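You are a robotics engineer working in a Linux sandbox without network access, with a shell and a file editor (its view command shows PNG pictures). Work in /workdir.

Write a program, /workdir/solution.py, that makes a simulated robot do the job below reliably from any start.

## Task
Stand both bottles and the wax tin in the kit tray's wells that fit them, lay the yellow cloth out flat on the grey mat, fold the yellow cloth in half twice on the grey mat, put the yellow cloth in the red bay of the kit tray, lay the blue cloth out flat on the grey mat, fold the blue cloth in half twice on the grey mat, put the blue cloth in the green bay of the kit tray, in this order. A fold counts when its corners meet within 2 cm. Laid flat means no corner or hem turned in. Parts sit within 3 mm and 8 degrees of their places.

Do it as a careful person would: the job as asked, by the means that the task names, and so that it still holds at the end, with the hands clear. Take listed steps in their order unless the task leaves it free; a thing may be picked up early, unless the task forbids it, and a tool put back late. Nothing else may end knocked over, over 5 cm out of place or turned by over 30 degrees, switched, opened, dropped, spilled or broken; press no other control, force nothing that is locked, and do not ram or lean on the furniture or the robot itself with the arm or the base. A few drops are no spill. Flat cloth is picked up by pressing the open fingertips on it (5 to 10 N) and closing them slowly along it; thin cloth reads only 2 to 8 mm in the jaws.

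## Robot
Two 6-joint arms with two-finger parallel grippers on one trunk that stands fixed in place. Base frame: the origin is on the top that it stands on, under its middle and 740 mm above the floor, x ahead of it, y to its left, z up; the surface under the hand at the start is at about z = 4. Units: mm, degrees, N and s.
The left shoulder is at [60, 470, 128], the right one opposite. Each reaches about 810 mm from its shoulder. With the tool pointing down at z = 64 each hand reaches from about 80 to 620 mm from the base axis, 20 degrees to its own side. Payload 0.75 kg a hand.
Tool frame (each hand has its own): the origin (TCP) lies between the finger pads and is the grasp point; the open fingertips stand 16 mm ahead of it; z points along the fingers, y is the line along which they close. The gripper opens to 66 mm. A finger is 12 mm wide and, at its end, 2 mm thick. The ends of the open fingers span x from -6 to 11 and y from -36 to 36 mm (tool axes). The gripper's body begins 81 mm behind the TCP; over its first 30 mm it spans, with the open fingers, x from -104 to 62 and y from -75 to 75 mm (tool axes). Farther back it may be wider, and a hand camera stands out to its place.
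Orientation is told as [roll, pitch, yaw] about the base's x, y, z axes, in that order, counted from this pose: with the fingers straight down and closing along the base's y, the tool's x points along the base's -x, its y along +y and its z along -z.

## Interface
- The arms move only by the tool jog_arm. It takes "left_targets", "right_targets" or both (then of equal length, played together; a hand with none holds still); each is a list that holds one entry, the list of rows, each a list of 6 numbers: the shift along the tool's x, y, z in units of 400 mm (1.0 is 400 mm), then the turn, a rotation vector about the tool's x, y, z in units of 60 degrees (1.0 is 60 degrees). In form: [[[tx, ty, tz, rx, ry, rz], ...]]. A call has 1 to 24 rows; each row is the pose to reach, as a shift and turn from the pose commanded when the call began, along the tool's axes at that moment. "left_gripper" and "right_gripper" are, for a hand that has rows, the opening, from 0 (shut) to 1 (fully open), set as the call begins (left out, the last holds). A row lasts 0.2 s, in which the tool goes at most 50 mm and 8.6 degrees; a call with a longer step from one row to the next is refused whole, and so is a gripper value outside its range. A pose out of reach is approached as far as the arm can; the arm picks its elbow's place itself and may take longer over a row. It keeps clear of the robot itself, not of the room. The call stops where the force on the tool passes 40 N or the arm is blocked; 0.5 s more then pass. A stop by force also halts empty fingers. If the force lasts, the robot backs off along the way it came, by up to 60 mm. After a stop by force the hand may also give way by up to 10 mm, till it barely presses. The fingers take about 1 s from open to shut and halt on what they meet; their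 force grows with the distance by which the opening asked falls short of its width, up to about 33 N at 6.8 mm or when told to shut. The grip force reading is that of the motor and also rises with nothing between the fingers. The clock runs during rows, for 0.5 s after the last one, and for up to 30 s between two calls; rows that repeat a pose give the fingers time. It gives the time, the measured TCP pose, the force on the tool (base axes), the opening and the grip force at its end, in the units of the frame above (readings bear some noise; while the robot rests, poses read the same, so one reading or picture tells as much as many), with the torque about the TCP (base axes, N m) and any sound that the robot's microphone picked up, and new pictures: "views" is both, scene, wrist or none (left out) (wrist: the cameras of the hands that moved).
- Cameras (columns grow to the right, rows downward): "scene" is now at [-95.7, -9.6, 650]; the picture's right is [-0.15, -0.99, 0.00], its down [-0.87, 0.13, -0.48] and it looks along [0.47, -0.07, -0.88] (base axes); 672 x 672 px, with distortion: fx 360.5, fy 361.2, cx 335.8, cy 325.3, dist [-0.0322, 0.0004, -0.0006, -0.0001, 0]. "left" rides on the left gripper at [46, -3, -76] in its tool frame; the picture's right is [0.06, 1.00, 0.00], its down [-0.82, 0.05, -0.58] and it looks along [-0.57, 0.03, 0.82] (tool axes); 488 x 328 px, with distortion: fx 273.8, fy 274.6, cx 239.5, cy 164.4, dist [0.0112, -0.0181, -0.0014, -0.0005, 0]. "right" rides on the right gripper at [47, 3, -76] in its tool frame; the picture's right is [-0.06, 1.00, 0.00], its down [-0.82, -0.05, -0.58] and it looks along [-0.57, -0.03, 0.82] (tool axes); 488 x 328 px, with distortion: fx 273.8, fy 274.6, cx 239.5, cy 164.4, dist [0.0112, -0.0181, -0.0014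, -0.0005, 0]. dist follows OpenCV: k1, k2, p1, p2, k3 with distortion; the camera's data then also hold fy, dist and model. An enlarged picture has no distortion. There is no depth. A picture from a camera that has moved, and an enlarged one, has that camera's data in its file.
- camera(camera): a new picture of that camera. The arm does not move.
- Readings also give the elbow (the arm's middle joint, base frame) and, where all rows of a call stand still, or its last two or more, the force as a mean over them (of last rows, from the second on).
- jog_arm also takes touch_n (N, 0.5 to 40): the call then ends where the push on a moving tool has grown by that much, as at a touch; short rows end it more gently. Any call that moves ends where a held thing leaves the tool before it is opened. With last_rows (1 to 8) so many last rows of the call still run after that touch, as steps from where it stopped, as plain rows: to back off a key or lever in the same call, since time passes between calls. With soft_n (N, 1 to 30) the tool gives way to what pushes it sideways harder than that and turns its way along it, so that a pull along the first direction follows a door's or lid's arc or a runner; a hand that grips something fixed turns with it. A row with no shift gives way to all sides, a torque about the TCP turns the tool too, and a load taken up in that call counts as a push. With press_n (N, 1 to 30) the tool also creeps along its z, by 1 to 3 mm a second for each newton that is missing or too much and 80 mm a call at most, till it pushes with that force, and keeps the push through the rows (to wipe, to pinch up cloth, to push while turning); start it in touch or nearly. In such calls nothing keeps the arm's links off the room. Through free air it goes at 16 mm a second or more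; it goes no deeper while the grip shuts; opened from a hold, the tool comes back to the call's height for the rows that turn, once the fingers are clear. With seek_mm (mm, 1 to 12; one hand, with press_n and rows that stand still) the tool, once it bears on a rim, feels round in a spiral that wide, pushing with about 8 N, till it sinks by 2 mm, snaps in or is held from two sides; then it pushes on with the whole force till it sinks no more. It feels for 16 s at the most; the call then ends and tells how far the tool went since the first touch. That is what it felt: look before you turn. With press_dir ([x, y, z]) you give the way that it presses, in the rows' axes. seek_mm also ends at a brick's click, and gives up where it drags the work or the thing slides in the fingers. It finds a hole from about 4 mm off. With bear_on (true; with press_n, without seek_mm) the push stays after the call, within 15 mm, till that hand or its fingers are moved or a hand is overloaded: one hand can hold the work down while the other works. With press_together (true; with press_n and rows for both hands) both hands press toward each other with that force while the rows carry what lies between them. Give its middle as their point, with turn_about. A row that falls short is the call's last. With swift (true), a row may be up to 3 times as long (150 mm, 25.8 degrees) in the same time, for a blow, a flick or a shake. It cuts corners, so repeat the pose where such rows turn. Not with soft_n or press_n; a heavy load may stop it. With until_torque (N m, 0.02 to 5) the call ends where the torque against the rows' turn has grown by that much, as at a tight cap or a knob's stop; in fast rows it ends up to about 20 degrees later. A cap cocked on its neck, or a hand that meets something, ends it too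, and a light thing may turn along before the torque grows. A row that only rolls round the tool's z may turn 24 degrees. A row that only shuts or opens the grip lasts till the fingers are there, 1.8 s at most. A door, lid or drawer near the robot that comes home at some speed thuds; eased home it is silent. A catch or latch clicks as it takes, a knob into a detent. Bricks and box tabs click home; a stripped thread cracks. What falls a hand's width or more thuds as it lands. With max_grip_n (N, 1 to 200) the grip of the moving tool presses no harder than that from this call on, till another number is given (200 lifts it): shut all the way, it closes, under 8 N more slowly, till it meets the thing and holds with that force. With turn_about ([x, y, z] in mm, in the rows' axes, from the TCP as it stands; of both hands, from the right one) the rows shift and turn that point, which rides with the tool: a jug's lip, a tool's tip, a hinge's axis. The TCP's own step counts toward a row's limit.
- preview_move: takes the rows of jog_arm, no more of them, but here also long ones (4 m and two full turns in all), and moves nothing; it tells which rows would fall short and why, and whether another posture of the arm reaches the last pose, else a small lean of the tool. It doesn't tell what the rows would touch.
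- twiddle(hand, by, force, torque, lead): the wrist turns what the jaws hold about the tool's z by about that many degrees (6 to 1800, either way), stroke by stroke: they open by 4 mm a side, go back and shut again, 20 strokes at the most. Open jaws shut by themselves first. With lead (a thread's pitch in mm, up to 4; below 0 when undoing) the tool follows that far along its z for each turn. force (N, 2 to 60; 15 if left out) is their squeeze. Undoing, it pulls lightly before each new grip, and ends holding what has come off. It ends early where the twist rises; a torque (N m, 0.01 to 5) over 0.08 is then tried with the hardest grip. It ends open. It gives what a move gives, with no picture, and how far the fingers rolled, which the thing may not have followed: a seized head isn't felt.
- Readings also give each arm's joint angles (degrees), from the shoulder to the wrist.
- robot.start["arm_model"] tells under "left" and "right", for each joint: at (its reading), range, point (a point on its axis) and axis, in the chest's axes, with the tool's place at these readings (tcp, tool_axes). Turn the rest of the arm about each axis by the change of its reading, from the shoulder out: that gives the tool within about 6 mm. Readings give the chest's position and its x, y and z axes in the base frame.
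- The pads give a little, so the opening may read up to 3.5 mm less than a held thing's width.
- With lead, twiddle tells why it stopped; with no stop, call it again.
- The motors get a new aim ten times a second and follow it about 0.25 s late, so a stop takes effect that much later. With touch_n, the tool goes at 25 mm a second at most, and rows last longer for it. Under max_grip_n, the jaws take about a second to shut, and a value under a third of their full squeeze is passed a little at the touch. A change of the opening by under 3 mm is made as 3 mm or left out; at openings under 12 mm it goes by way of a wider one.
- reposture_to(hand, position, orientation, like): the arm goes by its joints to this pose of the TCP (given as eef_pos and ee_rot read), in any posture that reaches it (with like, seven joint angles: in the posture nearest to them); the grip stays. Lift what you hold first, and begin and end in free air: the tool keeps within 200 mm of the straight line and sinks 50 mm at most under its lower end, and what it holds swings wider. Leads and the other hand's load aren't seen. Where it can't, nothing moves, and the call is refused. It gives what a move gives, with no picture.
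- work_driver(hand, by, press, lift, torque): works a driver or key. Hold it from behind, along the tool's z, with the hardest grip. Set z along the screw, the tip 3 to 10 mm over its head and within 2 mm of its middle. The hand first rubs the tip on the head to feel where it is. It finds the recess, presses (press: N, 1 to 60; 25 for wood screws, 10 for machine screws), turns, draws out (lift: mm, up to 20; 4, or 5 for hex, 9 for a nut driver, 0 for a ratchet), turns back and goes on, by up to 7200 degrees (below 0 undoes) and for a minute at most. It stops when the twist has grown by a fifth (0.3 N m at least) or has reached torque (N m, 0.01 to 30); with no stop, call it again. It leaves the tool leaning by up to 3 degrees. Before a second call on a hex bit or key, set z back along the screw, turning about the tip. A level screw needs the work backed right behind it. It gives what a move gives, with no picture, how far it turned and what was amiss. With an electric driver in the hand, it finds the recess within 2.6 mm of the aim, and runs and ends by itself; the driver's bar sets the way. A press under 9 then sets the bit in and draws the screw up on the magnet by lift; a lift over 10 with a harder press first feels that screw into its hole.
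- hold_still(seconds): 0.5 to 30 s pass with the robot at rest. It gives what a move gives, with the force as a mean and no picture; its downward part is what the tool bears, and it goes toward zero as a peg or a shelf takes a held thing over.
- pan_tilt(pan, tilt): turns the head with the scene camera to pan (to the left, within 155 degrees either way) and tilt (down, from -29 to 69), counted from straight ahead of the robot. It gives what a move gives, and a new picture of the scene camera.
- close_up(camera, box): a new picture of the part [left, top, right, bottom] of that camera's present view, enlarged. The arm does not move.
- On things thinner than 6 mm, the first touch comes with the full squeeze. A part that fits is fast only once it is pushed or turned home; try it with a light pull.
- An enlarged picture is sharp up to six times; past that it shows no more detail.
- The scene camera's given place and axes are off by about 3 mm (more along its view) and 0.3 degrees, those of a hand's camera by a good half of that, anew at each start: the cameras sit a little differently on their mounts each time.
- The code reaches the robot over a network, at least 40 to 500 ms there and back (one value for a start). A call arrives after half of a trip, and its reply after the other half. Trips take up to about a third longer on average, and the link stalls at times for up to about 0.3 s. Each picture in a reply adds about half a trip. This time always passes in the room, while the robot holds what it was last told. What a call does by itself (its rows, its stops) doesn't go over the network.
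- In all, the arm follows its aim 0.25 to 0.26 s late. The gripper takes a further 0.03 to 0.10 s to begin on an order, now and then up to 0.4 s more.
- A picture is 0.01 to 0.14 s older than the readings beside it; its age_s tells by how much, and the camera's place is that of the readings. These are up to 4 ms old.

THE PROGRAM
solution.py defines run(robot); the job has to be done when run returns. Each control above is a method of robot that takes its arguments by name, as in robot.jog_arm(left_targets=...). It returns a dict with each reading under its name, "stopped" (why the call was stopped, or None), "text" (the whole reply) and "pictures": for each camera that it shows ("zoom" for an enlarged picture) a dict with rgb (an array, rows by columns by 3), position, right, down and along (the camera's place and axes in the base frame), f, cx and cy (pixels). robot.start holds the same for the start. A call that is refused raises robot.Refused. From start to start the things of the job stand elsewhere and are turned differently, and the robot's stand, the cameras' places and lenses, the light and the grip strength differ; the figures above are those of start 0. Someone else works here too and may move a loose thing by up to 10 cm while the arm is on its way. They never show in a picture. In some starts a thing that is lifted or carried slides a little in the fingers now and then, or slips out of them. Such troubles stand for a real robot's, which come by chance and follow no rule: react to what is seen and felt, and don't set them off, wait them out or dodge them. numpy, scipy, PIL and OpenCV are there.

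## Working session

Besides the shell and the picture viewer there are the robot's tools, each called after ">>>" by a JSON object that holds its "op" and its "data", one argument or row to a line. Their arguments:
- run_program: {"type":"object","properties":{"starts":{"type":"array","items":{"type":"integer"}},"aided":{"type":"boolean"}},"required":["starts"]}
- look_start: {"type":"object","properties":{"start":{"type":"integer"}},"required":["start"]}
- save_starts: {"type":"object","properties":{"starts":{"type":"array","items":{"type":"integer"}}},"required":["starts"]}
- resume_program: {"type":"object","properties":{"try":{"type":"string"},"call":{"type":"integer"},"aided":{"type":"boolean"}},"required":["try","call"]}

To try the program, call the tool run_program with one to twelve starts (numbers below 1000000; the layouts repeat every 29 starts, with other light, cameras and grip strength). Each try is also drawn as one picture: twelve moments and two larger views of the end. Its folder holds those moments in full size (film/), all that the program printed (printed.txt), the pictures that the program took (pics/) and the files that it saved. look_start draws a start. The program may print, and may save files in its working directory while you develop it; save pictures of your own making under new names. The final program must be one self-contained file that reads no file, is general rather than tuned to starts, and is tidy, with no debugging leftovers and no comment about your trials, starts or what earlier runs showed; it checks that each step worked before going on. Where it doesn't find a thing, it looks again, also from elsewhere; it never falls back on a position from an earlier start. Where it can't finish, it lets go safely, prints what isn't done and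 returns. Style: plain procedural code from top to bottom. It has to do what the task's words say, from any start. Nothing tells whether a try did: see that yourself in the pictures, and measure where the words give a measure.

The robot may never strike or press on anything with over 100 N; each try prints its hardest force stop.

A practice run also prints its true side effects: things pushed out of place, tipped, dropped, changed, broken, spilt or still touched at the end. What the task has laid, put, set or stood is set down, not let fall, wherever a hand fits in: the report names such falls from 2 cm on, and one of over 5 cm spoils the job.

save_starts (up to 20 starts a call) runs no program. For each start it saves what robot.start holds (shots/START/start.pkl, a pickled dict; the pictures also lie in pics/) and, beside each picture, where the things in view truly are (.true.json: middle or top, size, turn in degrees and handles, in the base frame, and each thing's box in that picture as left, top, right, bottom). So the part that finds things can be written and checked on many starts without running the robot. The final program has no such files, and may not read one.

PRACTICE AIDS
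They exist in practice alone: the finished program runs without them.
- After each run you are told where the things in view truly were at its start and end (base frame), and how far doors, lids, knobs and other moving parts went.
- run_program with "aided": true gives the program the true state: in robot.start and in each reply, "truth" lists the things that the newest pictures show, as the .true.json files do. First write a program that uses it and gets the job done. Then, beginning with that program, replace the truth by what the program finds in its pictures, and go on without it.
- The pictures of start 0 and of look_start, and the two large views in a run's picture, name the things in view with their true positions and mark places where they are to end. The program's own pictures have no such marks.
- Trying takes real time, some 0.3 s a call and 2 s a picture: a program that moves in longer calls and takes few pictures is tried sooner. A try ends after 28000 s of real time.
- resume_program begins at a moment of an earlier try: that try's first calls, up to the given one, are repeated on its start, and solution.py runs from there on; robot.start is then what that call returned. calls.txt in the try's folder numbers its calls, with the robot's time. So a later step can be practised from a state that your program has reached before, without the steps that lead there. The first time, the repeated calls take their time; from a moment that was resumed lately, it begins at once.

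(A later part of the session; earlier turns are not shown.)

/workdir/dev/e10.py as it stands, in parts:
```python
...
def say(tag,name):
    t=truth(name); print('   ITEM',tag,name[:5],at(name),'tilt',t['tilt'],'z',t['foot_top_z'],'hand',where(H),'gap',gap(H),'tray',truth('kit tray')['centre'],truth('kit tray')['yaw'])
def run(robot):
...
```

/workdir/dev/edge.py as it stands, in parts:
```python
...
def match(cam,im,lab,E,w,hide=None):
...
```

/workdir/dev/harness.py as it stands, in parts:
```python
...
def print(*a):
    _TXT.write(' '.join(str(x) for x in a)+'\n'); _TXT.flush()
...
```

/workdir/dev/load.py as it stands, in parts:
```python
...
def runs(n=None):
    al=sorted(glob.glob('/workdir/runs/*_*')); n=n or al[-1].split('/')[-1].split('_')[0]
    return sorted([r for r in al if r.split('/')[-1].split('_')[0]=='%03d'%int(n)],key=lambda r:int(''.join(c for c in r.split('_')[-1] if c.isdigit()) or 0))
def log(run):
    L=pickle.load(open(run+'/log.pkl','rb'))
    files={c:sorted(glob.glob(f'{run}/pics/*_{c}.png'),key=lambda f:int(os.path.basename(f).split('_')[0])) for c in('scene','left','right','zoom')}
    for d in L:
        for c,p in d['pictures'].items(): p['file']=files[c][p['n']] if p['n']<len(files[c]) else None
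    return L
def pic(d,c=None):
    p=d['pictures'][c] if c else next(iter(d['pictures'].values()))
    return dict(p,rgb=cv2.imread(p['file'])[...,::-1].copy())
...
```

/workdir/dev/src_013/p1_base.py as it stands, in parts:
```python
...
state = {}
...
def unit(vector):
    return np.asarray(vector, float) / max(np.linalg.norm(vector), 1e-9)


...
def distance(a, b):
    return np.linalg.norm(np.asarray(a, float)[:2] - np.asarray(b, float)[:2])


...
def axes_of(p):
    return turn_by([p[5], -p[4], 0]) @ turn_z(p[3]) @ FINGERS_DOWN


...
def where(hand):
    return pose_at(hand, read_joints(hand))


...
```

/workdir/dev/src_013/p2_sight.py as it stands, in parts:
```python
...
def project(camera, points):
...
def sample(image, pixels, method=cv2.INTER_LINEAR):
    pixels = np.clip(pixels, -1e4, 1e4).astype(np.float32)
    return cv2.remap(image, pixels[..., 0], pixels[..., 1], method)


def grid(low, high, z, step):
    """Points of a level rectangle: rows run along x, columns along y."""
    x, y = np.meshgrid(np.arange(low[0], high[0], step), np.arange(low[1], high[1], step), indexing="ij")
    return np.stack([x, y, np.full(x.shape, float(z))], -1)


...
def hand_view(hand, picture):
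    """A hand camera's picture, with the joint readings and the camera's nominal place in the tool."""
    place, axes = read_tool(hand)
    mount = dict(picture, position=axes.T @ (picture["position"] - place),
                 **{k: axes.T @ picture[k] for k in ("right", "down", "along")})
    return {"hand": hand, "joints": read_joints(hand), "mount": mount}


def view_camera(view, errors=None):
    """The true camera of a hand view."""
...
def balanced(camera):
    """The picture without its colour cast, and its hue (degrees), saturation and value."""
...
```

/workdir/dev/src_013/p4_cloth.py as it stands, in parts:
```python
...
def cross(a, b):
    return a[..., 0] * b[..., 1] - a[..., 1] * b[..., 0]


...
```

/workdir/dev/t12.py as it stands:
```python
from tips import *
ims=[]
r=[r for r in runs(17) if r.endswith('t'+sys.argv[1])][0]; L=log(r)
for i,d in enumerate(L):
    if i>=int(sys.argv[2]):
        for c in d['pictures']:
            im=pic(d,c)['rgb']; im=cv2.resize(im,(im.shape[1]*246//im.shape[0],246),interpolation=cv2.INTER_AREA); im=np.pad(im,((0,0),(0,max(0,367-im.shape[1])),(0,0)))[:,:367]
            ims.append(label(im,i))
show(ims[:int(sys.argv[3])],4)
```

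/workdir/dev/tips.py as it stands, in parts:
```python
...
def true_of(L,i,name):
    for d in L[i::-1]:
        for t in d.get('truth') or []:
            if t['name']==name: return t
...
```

View /workdir/view/a.png

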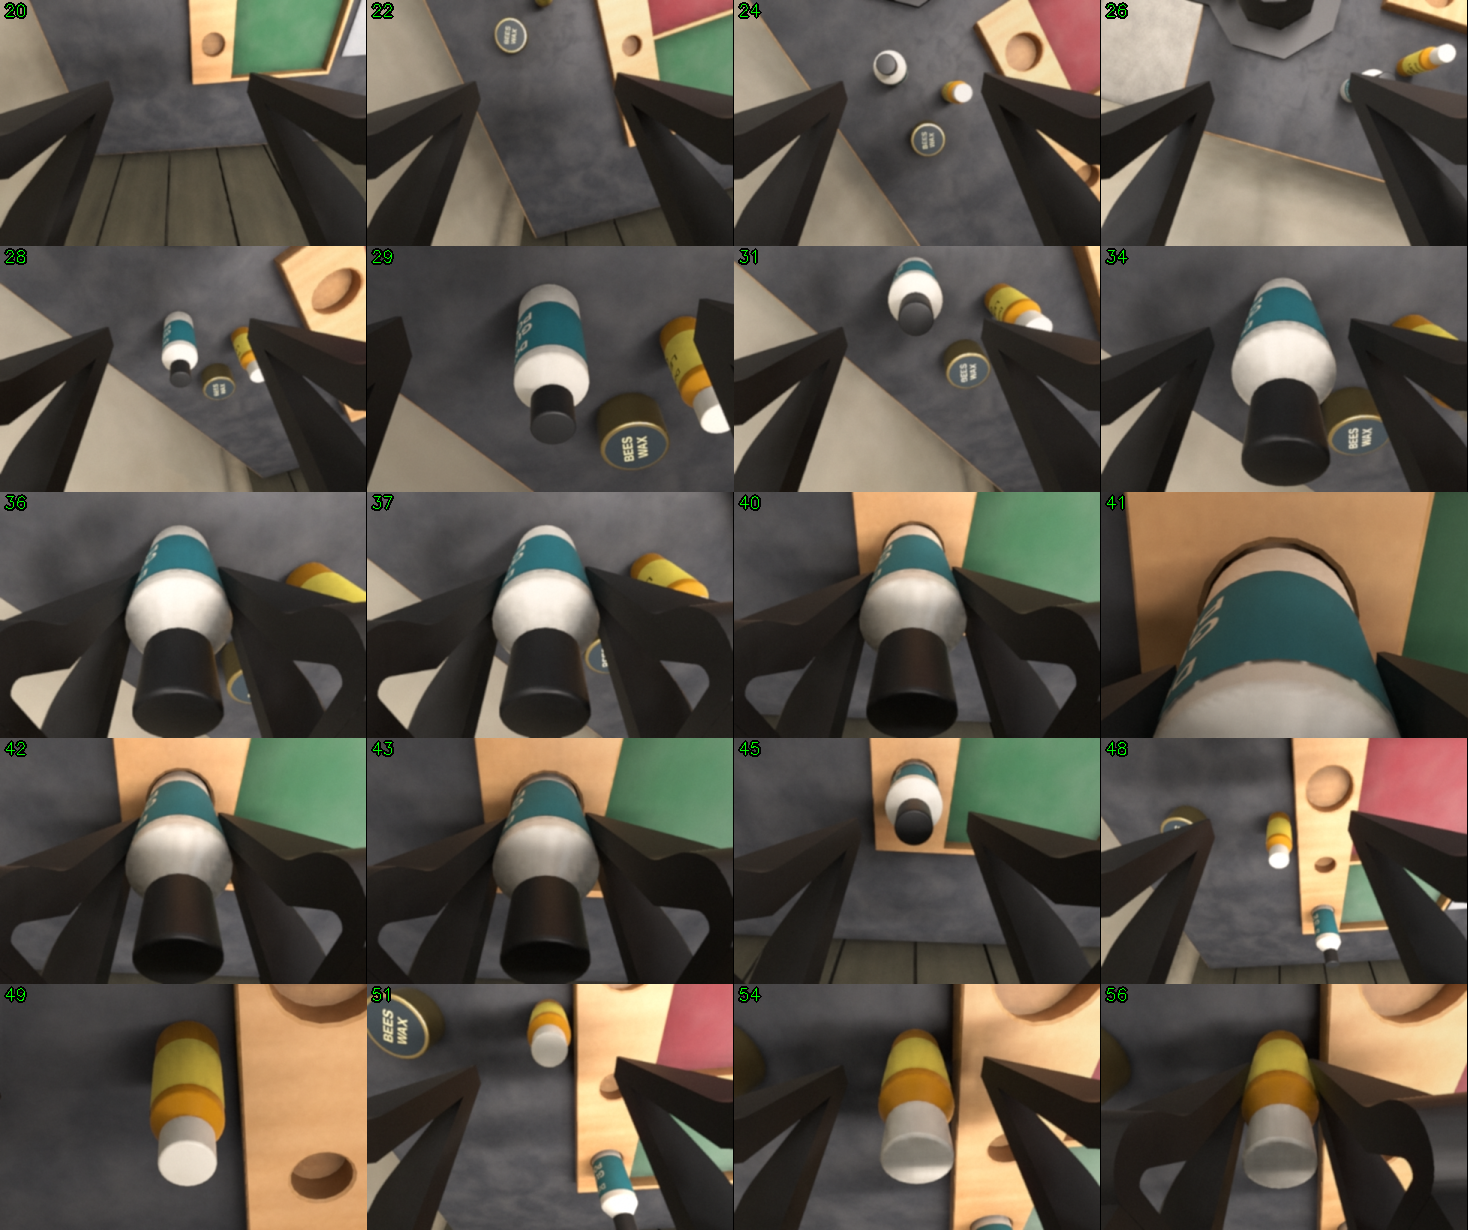

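```bash
cd /workdir; python3 dev/t12.py 13 57 16; cat > dev/t13.py <<'E'
from tips import *
for r in runs(sys.argv[1]):
    L=log(r); last={}
    for i,d in enumerate(L):
        for t in d.get('truth') or []:
            if 'bottle' in t['name'] or 'tin' in t['name'] or 'cloth' in t['name']:
                c=np.array(t['centre']); 
                if t['name'] in last and np.linalg.norm((c-last[t['name']][0])[:2])>8 and 'right_eef_pos' in d and np.linalg.norm((c-d['right_eef_pos'])[:2])>12 and c[2]==last[t['name']][0][2]:
                    print(r[-7:],t['name'][:6],'#',last[t['name']][1],i,last[t['name']][0],c,'hand',d['right_eef_pos'],d['time'])
                last[t['name']]=(c,i)
E
python3 dev/t13.py 17; grep -h "ITEM \(over\|in\) " runs/017_start{1,10,17,13}/log.txt | sed 's/^ *//; s/\. / /g; s/\.\]/]/g; s/  */ /g; s/\[ /[/g; s/\.0//g; s/ITEM //' | cut -c1-140 | grep over
```

```text
_start1 white  # 63 64 [ 505. -418.   65.] [ 490. -417.   65.] hand [403.2, -411.7, 55.1] 115.2
_start8 wax ti # 69 70 [ 396. -630.   17.] [ 430. -655.   17.] hand [397.2, -627.5, 80.5] 102.7
_start8 wax ti # 70 71 [ 430. -655.   17.] [ 452. -672.   17.] hand [427.7, -649.4, 55.2] 103.8
_start8 wax ti # 73 74 [ 452. -672.   17.] [ 463. -670.   17.] hand [434.9, -651.4, 38.2] 107.6
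start13 lemon  # 37 38 [ 290. -532.   43.] [ 339. -481.   43.] hand [512.3, -420.1, 100.2] 60.0
start26 lemon  # 37 38 [ 423. -511.   43.] [ 439. -513.   43.] hand [511.1, -420.7, 101.3] 71.2
start28 white  # 58 59 [ 381. -411.   63.] [ 372. -410.   63.] hand [404.6, -420.4, 82.8] 82.0
over white [524.4 -412.7 86 ] tilt 2 z [31, 142] hand [523.7 -411.1 92.5 7.4 0.9 0.1] gap 36.7 tray [405, -330, 12] -90
over lemon [415.4 -411.7 75 ] tilt 1 z [32, 117] hand [414.5 -411.9 80.3 9.5 1.1 0.3] gap 27.5 tray [414, -326, 12] -89
over wax t [306.4 -411.7 49 ] tilt 1 z [32, 66] hand [304.3 -412 67.7 13.2 0.8 0.1] gap 48.3 tray [403, -323, 12] -91
over white [519.9 -414.6 86 ] tilt 1 z [31, 141] hand [519.7 -414.1 91.1 6.8 0.6 0.1] gap 36.8 tray [405, -330, 12] -90
over lemon [412.9 -414.6 65 ] tilt 1 z [22, 108] hand [411.7 -415.5 84 8.8 1.1 0.1] gap 27.6 tray [406, -330, 12] -90
over wax t [297.9 -414.6 48 ] tilt 0 z [31, 65] hand [297.9 -414.6 66 12.4 0.4 -0 ] gap 48.3 tray [409, -329, 12] -90
over white [508.4 -418.1 84 ] tilt 1 z [29, 139] hand [509.2 -418.8 90 6.9 0.2 -0.1] gap 36.5 tray [405, -330, 12] -90
over lemon [402.4 -418.1 74 ] tilt 1 z [31, 117] hand [402.1 -418.2 79.9 8.6 0.8 0.1] gap 27.5 tray [405, -330, 12] -90
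over wax t [288.4 -418.1 45 ] tilt 1 z [28, 62] hand [287.9 -418.1 61.5 12.8 0.2 -0.1] gap 48.3 tray [405, -330, 12] -90
over white [514.9 -416.5 83 ] tilt 0 z [27, 138] hand [515.8 -415.2 87.9 7 0 0 ] gap 36.8 tray [405, -330, 12] -90
over lemon [405.9 -416.5 70 ] tilt 0 z [28, 113] hand [406.5 -415.1 75.1 9.2 0 -0.1] gap 27.6 tray [405, -330, 12] -90
over wax t [297.9 -415.5 45 ] tilt 0 z [28, 62] hand [296.6 -415.2 62.5 13.1 -0.1 0.2] gap 48.4 tray [405, -330, 12] -90
```

View /workdir/view/a.png

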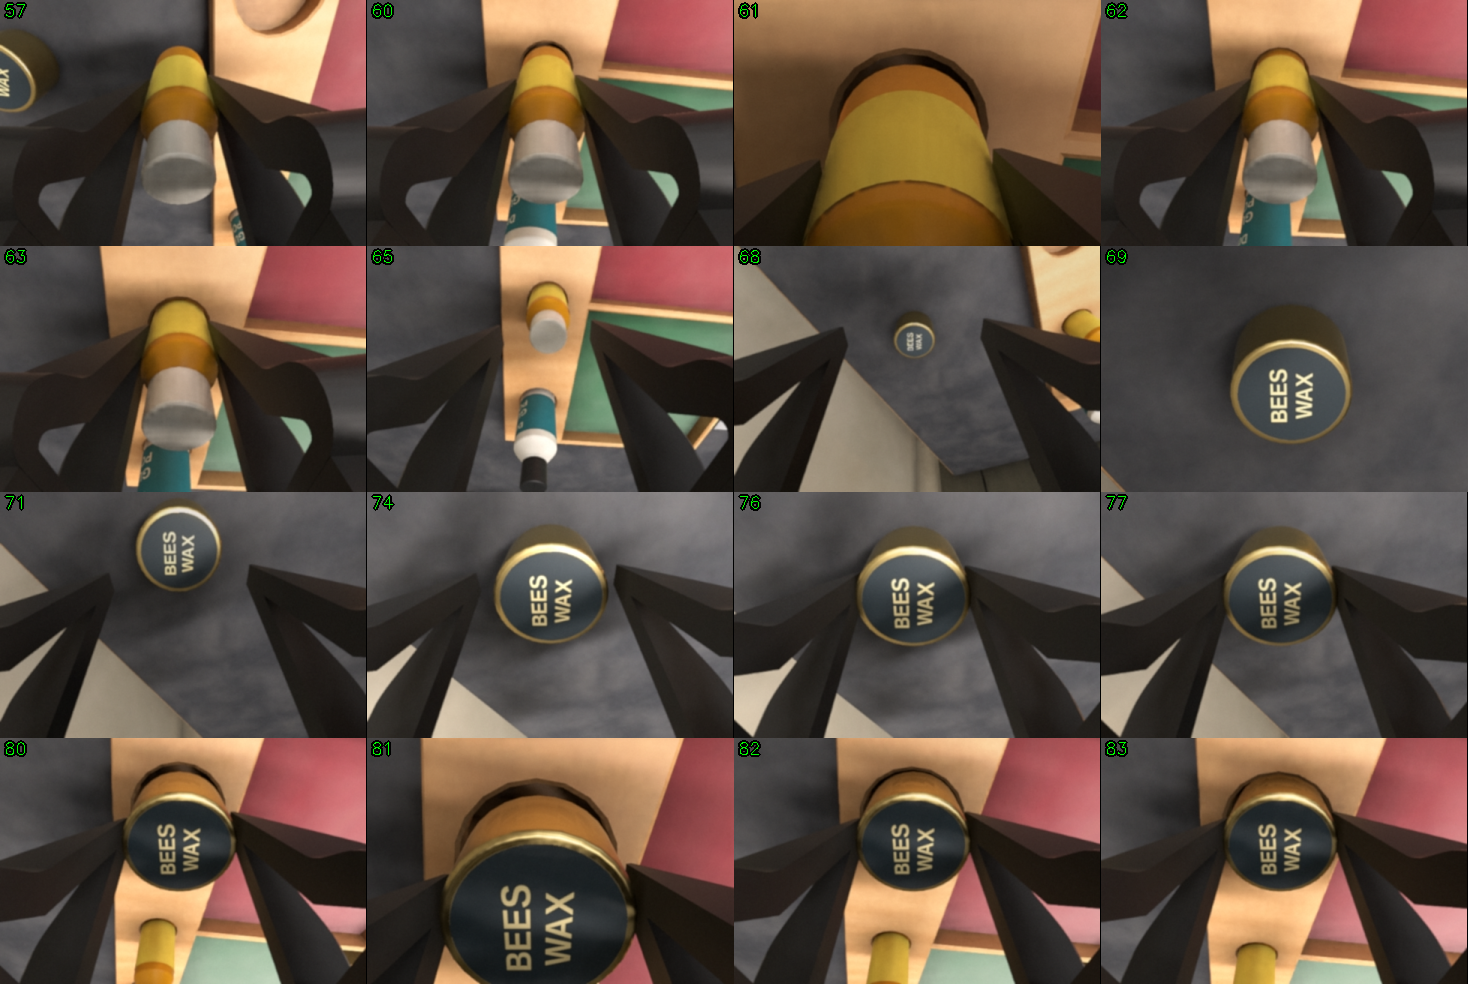

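```bash
cd /workdir; cat > dev/it.py <<'E'
from tips import *
def views(n):
    for r in runs(n):
        L=log(r); last=None
        for i,d in enumerate(L):
            if i<19: continue
            st=pickle.loads(d['state']); state.update(st)
            for c in d['pictures']:
                if c=='right': state['reply']=last=d
                elif c=='zoom' and 'scene_zoom' not in d['stack']: state['reply']=last
                else: continue
                v=hand_view('right',pic(d,c)); yield r.split('start')[-1],i,L,d,c,v,view_camera(v),st.get('shift')
E
cat > dev/t14.py <<'E'
from it import *
ims={0:[],1:[],2:[]}; cnt={}
names=[("white polish bottle",19),("lemon oil bottle",14.5),("wax tin",25)]
for s,i,L,d,c,v,cam,shift in views(17):
    if c!='zoom': continue
    k=cnt[s]=cnt.get(s,-1)+1
    if k%2: continue
    name,r=names[k//2]; p=np.array(true_of(L,i,name)['centre'])+shift; f=unit(np.r_[(cam['position']-p)[:2],0]); sd=np.cross([0,0,1],f)
    if k<4:
        z,a=np.meshgrid(np.arange(115,-5,-0.4),np.radians(np.arange(-80,80,1.6)),indexing='ij')
        P=np.r_[p[:2],0]+r*(np.cos(a)[...,None]*f+np.sin(a)[...,None]*sd)+z[...,None]*[0,0,1]
        im=sample(cam['rgb'],project(cam,P)).copy(); 
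        for zz in range(0,115,10): im[int((115-zz)/0.4),:8]=(255,0,0)
    else:
        im=sample(cam['rgb'],project(cam,grid(p[:2]-30,p[:2]+30,34,0.6))).copy(); cv2.circle(im,(50,50),int(25/0.6),(255,0,0),1)
    ims[k//2].append(im[:,:100])
im=np.vstack([np.hstack(ims[k]) for k in range(3)]); cv2.imwrite('view/a.png',im[...,::-1])
E
python3 dev/t14.py
```

```text
(no output)
```

View /workdir/view/a.png

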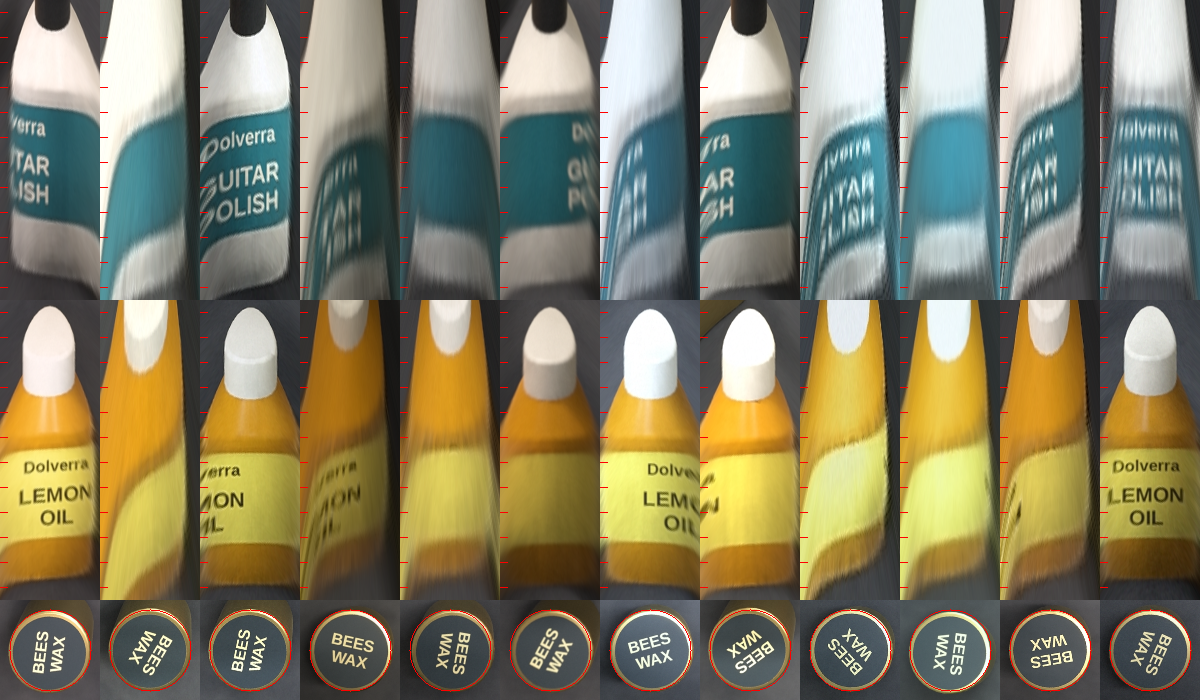

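```bash
cd /workdir; cat > src/p3_items.py <<'E'


# ---------------------------------------------------------------- seeing the bottles and the tin

# Colours are given in shares of their strongest channel. A ring is its height, its radius, the way across it
# (outwards, upwards), and the colours behind and ahead. The band is the height and colour of the side wall.
PLAIN, TEAL, LEMON, ORANGE, BRASS = np.array([[1, 1, 1], [0.3, 0.9, 1], [1, 0.95, 0.4], [1, 0.65, 0.15], [1, 0.82, 0.45]])
ITEMS = {
    "white polish bottle": {"radius": 19.0, "height": 110.0, "grip": 60.0, "well": (110, -89), "band": (48, TEAL),
                            "rings": [(26, 19, (0, 1), PLAIN, TEAL), (70.5, 19, (0, 1), TEAL, PLAIN)]},
    "lemon oil bottle": {"radius": 14.5, "height": 85.0, "grip": 48.0, "well": (0, -89), "band": (36, LEMON),
                         "rings": [(19, 14.5, (0, 1), ORANGE, LEMON), (54, 14.5, (0, 1), LEMON, ORANGE),
                                   (69, 10, (-1, 1), ORANGE, PLAIN)]},
    "wax tin": {"radius": 25.0, "height": 34.0, "grip": 36.0, "well": (-110, -89), "band": None,
                "rings": [(34, 22, (1, 0), PLAIN, BRASS)]},
}
UP = np.array([0.0, 0.0, 1.0])


def tints(camera):
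    """A picture's colours without their brightness."""
    image = balanced(camera)[0]
    return image / (image.max(2, keepdims=True) + 12)


def likeness(camera, tint, item, feet, axes):
    """How well the picture matches the item standing at each of feet along each of axes; near 1 for a match."""
    feet, axes = (np.array(rows)[:, None] for rows in np.broadcast_arrays(np.atleast_2d(feet), np.atleast_2d(axes)))
    side = np.cross(axes, camera["position"] - feet)
    aside = np.linalg.norm(side, axis=2, keepdims=True) + 1e-6
    side, front = side / aside, np.cross(side, axes) / aside

    def contrast(points, across, behind, ahead):
        pixels = project(camera, points)
        step = project(camera, points + across) - pixels
        step *= 1.5 / (np.linalg.norm(step, axis=2, keepdims=True) + 1e-9)
        change = sample(tint, pixels + step) - sample(tint, pixels - step)
        inside = (np.abs(pixels - np.array(tint.shape[1::-1]) / 2) < np.array(tint.shape[1::-1]) / 2 - 3).all(2)
        return np.tanh(2 * inside * (change @ (ahead - behind)) / np.sum((ahead - behind) ** 2)).mean(1)

    def spokes(angles):
        return np.cos(angles) * front + np.sin(angles) * side

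    scores = []
    for z, radius, (out, up), behind, ahead in item["rings"]:
        seen = 0.85 * np.arccos(np.minimum(radius / aside, 1)) if up else np.full(aside.shape, 3.0)
        ring = spokes(seen * np.linspace(-1, 1, 21)[:, None])
        scores.append(contrast(feet + z * axes + radius * ring, out * ring + up * axes, behind, ahead) * (seen[:, 0, 0] > 0.4))
    if item["band"]:
        z, colour = item["band"]
        flank = spokes(np.arccos(np.minimum(item["radius"] / aside, 1)) * np.repeat([-1, 1], 4)[:, None])
        heights = z + np.tile([-13, -5, 5, 13], 2)[:, None]
        scores.append(contrast(feet + heights * axes + item["radius"] * flank, flank, colour, PLAIN))
    return np.mean(scores, 0)


def best_of(score, guess, spans, steps):
    """The numbers within spans of the guess that score best, found on ever finer grids; and their score."""
    spans, steps = np.array(spans, float), np.array(steps, float)
    for _ in range(3):
        axes = [np.arange(-span, span + step / 2, step) for span, step in zip(spans, steps)]
        options = guess + np.stack(np.meshgrid(*axes), -1).reshape(-1, len(axes))
        scores = np.concatenate([score(options[first:first + 8000]) for first in range(0, len(options), 8000)])
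        guess, spans, steps = options[scores.argmax()], steps * 4 / 3, steps / 3
    return guess, scores.max()


def standing_at(camera, name, near, within, z=0.0):
    """Where the item stands, if it does so within a square round near, and how sure that is."""
    tint = tints(camera)
    return best_of(lambda places: likeness(camera, tint, ITEMS[name], np.insert(places, 2, z, 1), UP), near[:2], np.ones(2) * within, (2, 2))


def in_hand(camera, name, p):
    """The foot and the axis of the held item in the axes of the tool at pose p, and how sure that is."""
    tint, item, tool = tints(camera), ITEMS[name], axes_of(p)

    def lie(numbers):
        axis = np.c_[np.sin(np.radians(numbers[:, 3])), np.zeros(len(numbers)), -np.cos(np.radians(numbers[:, 3]))]
        return numbers[:, :3] - item["grip"] * axis, axis

    def score(numbers):
        feet, axes = lie(numbers)
        return likeness(camera, tint, item, p[:3] + feet @ tool.T, axes @ tool.T) - np.abs(numbers) @ [0.002, 0.004, 0.002, 0.004]

    numbers, sure = best_of(score, np.array([0.0, 0.0, 8.0, 0.0]), (7, 1, 14, 12), (1, 1, 2, 2))
    return *(rows[0] for rows in lie(numbers[None])), sure
E
cat > dev/t15.py <<'E'
from it import *
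import time
names=list(ITEMS); out=[]
for s,i,L,d,c,v,cam,shift in views(17):
    if c!='right' or s not in sys.argv[1:]: continue
    p=where('right'); row=f'{s} #{i} z{p[2]:.0f} g{d["right_finger_gap"]:.0f}'
    for name in names:
        t=true_of(L,i,name); q=np.array(t['centre'])+shift; foot=t['foot_top_z'][0]
        if distance(q,p)<8 and d['right_finger_gap']<2*ITEMS[name]['radius']:
            f,a,sure=in_hand(cam,name,p); w=p[:3]+axes_of(p)@f
            row+=f' |HELD {name[:3]} {sure:.2f} foot {f.round(1)} tilt {np.degrees(a[0]):.1f} mid-err {(w+axes_of(p)@a*ITEMS[name]["height"]/2-q).round(1)} t{t["tilt"]}'
        elif foot==0 and (i<27 or distance(q,p)<200):
            t0=time.time(); at,sure=standing_at(cam,name,q[:2],60); px=project(cam,q)
            row+=f' |{name[:3]} {sure:.2f} e{distance(at,q):.1f} d{distance(cam["position"],q):.0f}'+('' if 0<px[0]<488 and 0<px[1]<328 else ' out')
    if '|' in row: print(row.replace('  ',' '))
E
python3 dev/t15.py 13 10 | cut -c1-170
```

```text
10 #20 z310 g66 |whi 0.00 e89.9 d80 out |lem 0.00 e73.8 d129 out |wax 0.35 e3.2 d170
10 #22 z292 g66 |whi 0.16 e36.0 d31 |lem 0.48 e0.7 d42 |wax 0.46 e0.5 d209
10 #24 z277 g66 |whi 0.41 e1.3 d115 |lem 0.68 e0.2 d115 |wax 0.45 e2.0 d322
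10 #26 z244 g66 |whi 0.26 e0.0 d265 out |lem 0.07 e55.5 d253 |wax 0.00 e89.9 d465 out
10 #28 z199 g66 |whi 0.30 e0.9 d55 |lem 0.69 e0.3 d107
10 #31 z148 g66 |whi 0.35 e0.5 d44 |lem 0.64 e0.2 d99
10 #34 z61 g66 |whi 0.56 e0.5 d45 |lem 0.10 e28.3 d100
10 #36 z60 g37 |HELD whi 0.46 foot [-1.1 0.2 63.1] tilt -0.0 mid-err [ 0.9 0.1 -3.2] t0 |lem 0.16 e37.4 d100
10 #37 z96 g37 |HELD whi 0.45 foot [ 0.6 0.8 52.6] tilt 1.8 mid-err [-1.9 0.2 7.7] t1 |lem 0.20 e28.4 d102
10 #40 z91 g37 |HELD whi 0.50 foot [-1.7 0.2 63.6] tilt -0.0 mid-err [ 1.5 0.9 -3.4] t1 |wax 0.15 e45.4 d156
10 #42 z74 g37 |HELD whi 0.48 foot [-1.4 0.8 63.6] tilt -0.0 mid-err [ 1.2 0.9 -3.3] t0 |wax 0.12 e45.5 d156
10 #43 z65 g37 |HELD whi 0.46 foot [-1.  0.4 62.2] tilt -0.2 mid-err [ 1.  0.9 -2.4] t0 |wax 0.13 e55.2 d156
10 #45 z138 g52 |wax 0.28 e2.2 d158
10 #48 z192 g66 |lem 0.63 e0.2 d48
10 #51 z125 g66 |lem 0.64 e0.4 d45
10 #54 z51 g66 |lem 0.59 e0.6 d45
10 #56 z50 g28 |HELD lem 0.56 foot [ 0.1 0.2 52.9] tilt -1.3 mid-err [ 1.7 0.2 -3.7] t0
10 #57 z82 g28 |HELD lem 0.57 foot [ 0.2 0.1 53.6] tilt 0.4 mid-err [0.2 0.6 8.3] t1
10 #60 z84 g28 |HELD lem 0.50 foot [-1.5 0.3 64.2] tilt -0.2 mid-err [ 0.8 -0.3 -2.7] t1
10 #62 z76 g28 |HELD lem 0.52 foot [-0.3 0.3 58. ] tilt 0.4 mid-err [ 1.4 0. -4.9] t5
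10 #63 z59 g28 |HELD lem 0.44 foot [-5.1 -0. 59.3] tilt 6.4 mid-err [ 2.2 0.7 -7.2] t8
10 #64 z58 g28 |HELD lem 0.45 foot [-3.3 0.3 59. ] tilt 3.8 mid-err [ 2.8 0.1 -7.1] t6
10 #69 z185 g66 |wax 0.59 e1.4 d97
10 #72 z77 g66 |wax 0.64 e1.3 d42
10 #75 z36 g66 |wax 0.69 e1.3 d45
10 #77 z36 g48 |HELD wax 0.69 foot [ 1.  0.3 34.7] tilt -1.6 mid-err [-0.2 0.5 0.8] t0
10 #78 z57 g48 |HELD wax 0.69 foot [ 0.6 0.1 34.7] tilt -1.3 mid-err [-0.  0.3 0.4] t2
10 #81 z66 g48 |HELD wax 0.73 foot [ 0.5 -0. 34.2] tilt -1.3 mid-err [ 0. -0.  0.8] t0
10 #83 z54 g48 |HELD wax 0.72 foot [ 3.9 -0. 33.9] tilt -9.5 mid-err [-0.2 -1.1 0.7] t8
10 #84 z54 g48 |HELD wax 0.72 foot [ 3.5 -0. 34.2] tilt -9.1 mid-err [ 0. -1.1 0.3] t8
13 #20 z315 g66 |whi 0.00 e89.9 d226 out |lem 0.00 e89.9 d137 out |wax 0.00 e89.9 d153 out
13 #22 z296 g66 |whi 0.01 e59.6 d149 out |lem 0.21 e72.3 d77 out |wax 0.44 e3.3 d60
13 #24 z238 g66 |whi 0.09 e38.7 d38 |lem 0.49 e0.5 d56 |wax 0.50 e2.5 d77
13 #26 z246 g66 |whi 0.11 e0.3 d114 |lem 0.70 e0.9 d203 |wax 0.20 e43.3 d213
13 #28 z181 g66 |whi 0.49 e1.2 d133 |lem 0.48 e0.2 d177 |wax 0.43 e1.4 d234
13 #31 z148 g66 |whi 0.29 e0.7 d44 |lem 0.58 e0.2 d109 |wax 0.53 e1.5 d149
13 #34 z61 g66 |whi 0.47 e0.5 d45 |lem 0.23 e55.2 d109 |wax 0.50 e1.9 d149
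13 #36 z59 g37 |HELD whi 0.38 foot [-2.2 0.1 68.7] tilt -0.9 mid-err [ 3.3 -0.9 -9.2] t0 |lem 0.15 e0.3 d109 |wax 0.23 e1.9 d149
13 #37 z99 g37 |HELD whi 0.41 foot [-0.9 -0.6 62. ] tilt 0.4 mid-err [ 0.7 -0.1 -2.9] t1 |lem 0.32 e0.7 d110 |wax 0.27 e1.4 d152
13 #40 z88 g37 |HELD whi 0.37 foot [-1.9 -0.1 69.1] tilt -0.4 mid-err [ 3.2 1.4 -9.2] t0 |lem 0.00 e89.9 d142 out
13 #42 z74 g37 |HELD whi 0.35 foot [-1.3 -1. 62.9] tilt 0.7 mid-err [ 0.7 1.1 -2.6] t0 |lem 0.00 e89.9 d144 out
13 #43 z65 g37 |HELD whi 0.34 foot [-0.2 -1. 62.9] tilt -0.2 mid-err [ 1.3 1.3 -3. ] t0 |lem 0.00 e89.9 d144 out
13 #45 z139 g52 |lem 0.00 e89.9 d145 out
13 #48 z177 g66 |lem 0.60 e0.9 d136 |wax 0.20 e2.1 d182
13 #51 z125 g66 |lem 0.45 e0.7 d42 |wax 0.50 e0.9 d126
13 #54 z49 g66 |lem 0.48 e0.0 d45 |wax 0.10 e76.5 d127 out
13 #56 z47 g28 |HELD lem 0.49 foot [ 0.2 -0.7 50. ] tilt -1.3 mid-err [ 1.8 0.4 -3.4] t0 |wax 0.08 e53.1 d128 out
13 #57 z84 g28 |HELD lem 0.47 foot [ 0.2 -1.2 50.4] tilt -1.6 mid-err [ 1.1 0. -4.1] t1 |wax 0.24 e3.6 d129
13 #60 z75 g28 |HELD lem 0.44 foot [ 0.3 -1.1 49.8] tilt -1.1 mid-err [ 1.3 0.3 -2.2] t0 |wax 0.00 e89.9 d179 out
13 #62 z60 g28 |HELD lem 0.44 foot [ 0.3 -1. 50.4] tilt -1.6 mid-err [ 1.4 0.3 -3.5] t0 |wax 0.00 e89.9 d179 out
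13 #63 z52 g28 |HELD lem 0.45 foot [ 0.5 -0.9 50.4] tilt -2.0 mid-err [ 1.3 0.4 -2.9] t0 |wax 0.00 e89.9 d179 out
13 #65 z118 g42 |wax 0.00 e74.1 d177 out
13 #68 z176 g66 |wax 0.51 e1.3 d132
13 #71 z78 g66 |wax 0.45 e1.6 d41
13 #74 z36 g66 |wax 0.58 e1.8 d46
13 #76 z35 g48 |HELD wax 0.59 foot [-0.7 -0.6 34. ] tilt -2.0 mid-err [1. 1.5 0.9] t0
13 #77 z73 g48 |HELD wax 0.61 foot [-0.9 -0.7 34.4] tilt -1.8 mid-err [0.7 0.8 0. ] t1
13 #80 z62 g48 |HELD wax 0.66 foot [-0.1 -1.1 34. ] tilt -1.6 mid-err [-0.5 -0.6 0.5] t0
13 #82 z49 g48 |HELD wax 0.66 foot [-0.4 -0.8 33.5] tilt -1.6 mid-err [-0.3 -0.3 0.6] t0
13 #83 z39 g48 |HELD wax 0.68 foot [-0.5 -0.8 33.5] tilt -1.6 mid-err [-0.3 -0.2 0.9] t0
```

```bash
cd /workdir; python3 - <<'E'
import re
s=open('src/p3_items.py').read()
s=s.replace('''def likeness(camera, tint, item, feet, axes):
    """How well the picture matches the item standing at each of feet along each of axes; near 1 for a match."""
''','''def likeness(camera, tint, item, feet, axes, reach):
    """How well the picture matches the item at each of feet along each of axes, probed reach pixels beside its edges."""
''').replace("step *= 1.5 /","step *= reach /")
s=s.replace("PLAIN, TEAL, LEMON, ORANGE, BRASS = np.array([[1, 1, 1], [0.3, 0.9, 1], [1, 0.95, 0.4], [1, 0.65, 0.15], [1, 0.82, 0.45]])",
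"PLAIN, BLACK, TEAL = np.array([[1, 1, 1], [0.75, 0.75, 0.75], [0.4, 0.9, 1]])\nLEMON, ORANGE, BRASS = np.array([[1, 0.95, 0.4], [1, 0.7, 0.2], [1, 0.85, 0.55]])")
s=s.replace("(70.5, 19, (0, 1), TEAL, PLAIN)]","(70.5, 19, (0, 1), TEAL, PLAIN),\n                                      (89, 10.5, (-1, 1), PLAIN, BLACK)]")
open('src/p3_items.py','w').write(s)
E
cat > dev/t16.py <<'E'
from it import *
from scipy.optimize import minimize
import copy
data={n:[] for n in ITEMS}
for s,i,L,d,c,v,cam,shift in views(17):
    p=where('right')
    for name,it in ITEMS.items():
        t=true_of(L,i,name); q=np.array(t['centre'])+shift
        if t['foot_top_z'][0]==0 and t['tilt']==0 and d.get('right_finger_gap',66)>60 and ((distance(q,p)<4 and p[2]<70) or (c=='zoom' and distance(q,p)<130 and p[2]>150 and np.abs(project(cam,q)-336).max()<60)):
            data[name].append((cam,cv2.GaussianBlur(tints(cam),(0,0),1.5 if c=='right' else 4),np.r_[q[:2],0],2.5 if c=='right' else 7))
for name,it in ITEMS.items():
    D=data[name]; feet=[d[2] for d in D]
    for rnd in range(3):
        for k,(cam,tint,q,reach) in enumerate(D):
            feet[k]=np.r_[best_of(lambda P:likeness(cam,tint,it,np.insert(P,2,0,1),UP,reach),q[:2],(4,4),(1,1))[0],0]
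        for j,ring in enumerate(it['rings']):
            def f(x):
                one=dict(it,band=None,rings=[(x[0],x[1],*ring[2:])]); return -np.mean([likeness(cam,tint,one,feet[k],UP,reach)[0] for k,(cam,tint,q,reach) in enumerate(D)])
            free=ring[1]!=it['radius']
            G=[(ring[0]+a,ring[1]+b) for a in (np.arange(-6,6.1,0.5) if name!='wax tin' else [0]) for b in (np.arange(-2,2.1,0.25) if free else [0])]
            x=min(G,key=f); it['rings'][j]=(*x,*ring[2:]); print(name,rnd,j,x,round(-f(x),2),len(D))
    print(np.mean([(f-d[2])[:2] for f,d in zip(feet,D)],0),np.std([(f-d[2])[:2] for f,d in zip(feet,D)],0))
E
python3 dev/t16.py | sed 's/np.float64//g'
```

```text
white polish bottle 0 0 ((25.0), 19) 0.66 12
white polish bottle 0 1 ((70.5), 19) 0.72 12
white polish bottle 0 2 ((91.0), (10.25)) 0.7 12
white polish bottle 1 0 ((25.5), 19) 0.65 12
white polish bottle 1 1 ((70.5), 19) 0.74 12
white polish bottle 1 2 ((91.0), (10.25)) 0.76 12
white polish bottle 2 0 ((25.5), 19) 0.65 12
white polish bottle 2 1 ((70.5), 19) 0.74 12
white polish bottle 2 2 ((91.0), (10.25)) 0.75 12
[-0.18  0.41] [0.64 0.69]
lemon oil bottle 0 0 ((17.5), 14.5) 0.73 12
lemon oil bottle 0 1 ((54.5), 14.5) 0.78 12
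lemon oil bottle 0 2 ((70.0), (10.25)) 0.82 12
lemon oil bottle 1 0 ((18.0), 14.5) 0.73 12
lemon oil bottle 1 1 ((54.5), 14.5) 0.78 12
lemon oil bottle 1 2 ((70.5), (10.5)) 0.82 12
lemon oil bottle 2 0 ((18.0), 14.5) 0.73 12
lemon oil bottle 2 1 ((54.5), 14.5) 0.78 12
lemon oil bottle 2 2 ((70.5), (10.5)) 0.82 12
[0.09 0.42] [0.54 0.66]
wax tin 0 0 (34, (22.0)) 0.69 12
wax tin 1 0 (34, (22.0)) 0.69 12
wax tin 2 0 (34, (22.0)) 0.69 12
[ 0.74 -0.11] [0.84 0.72]
```

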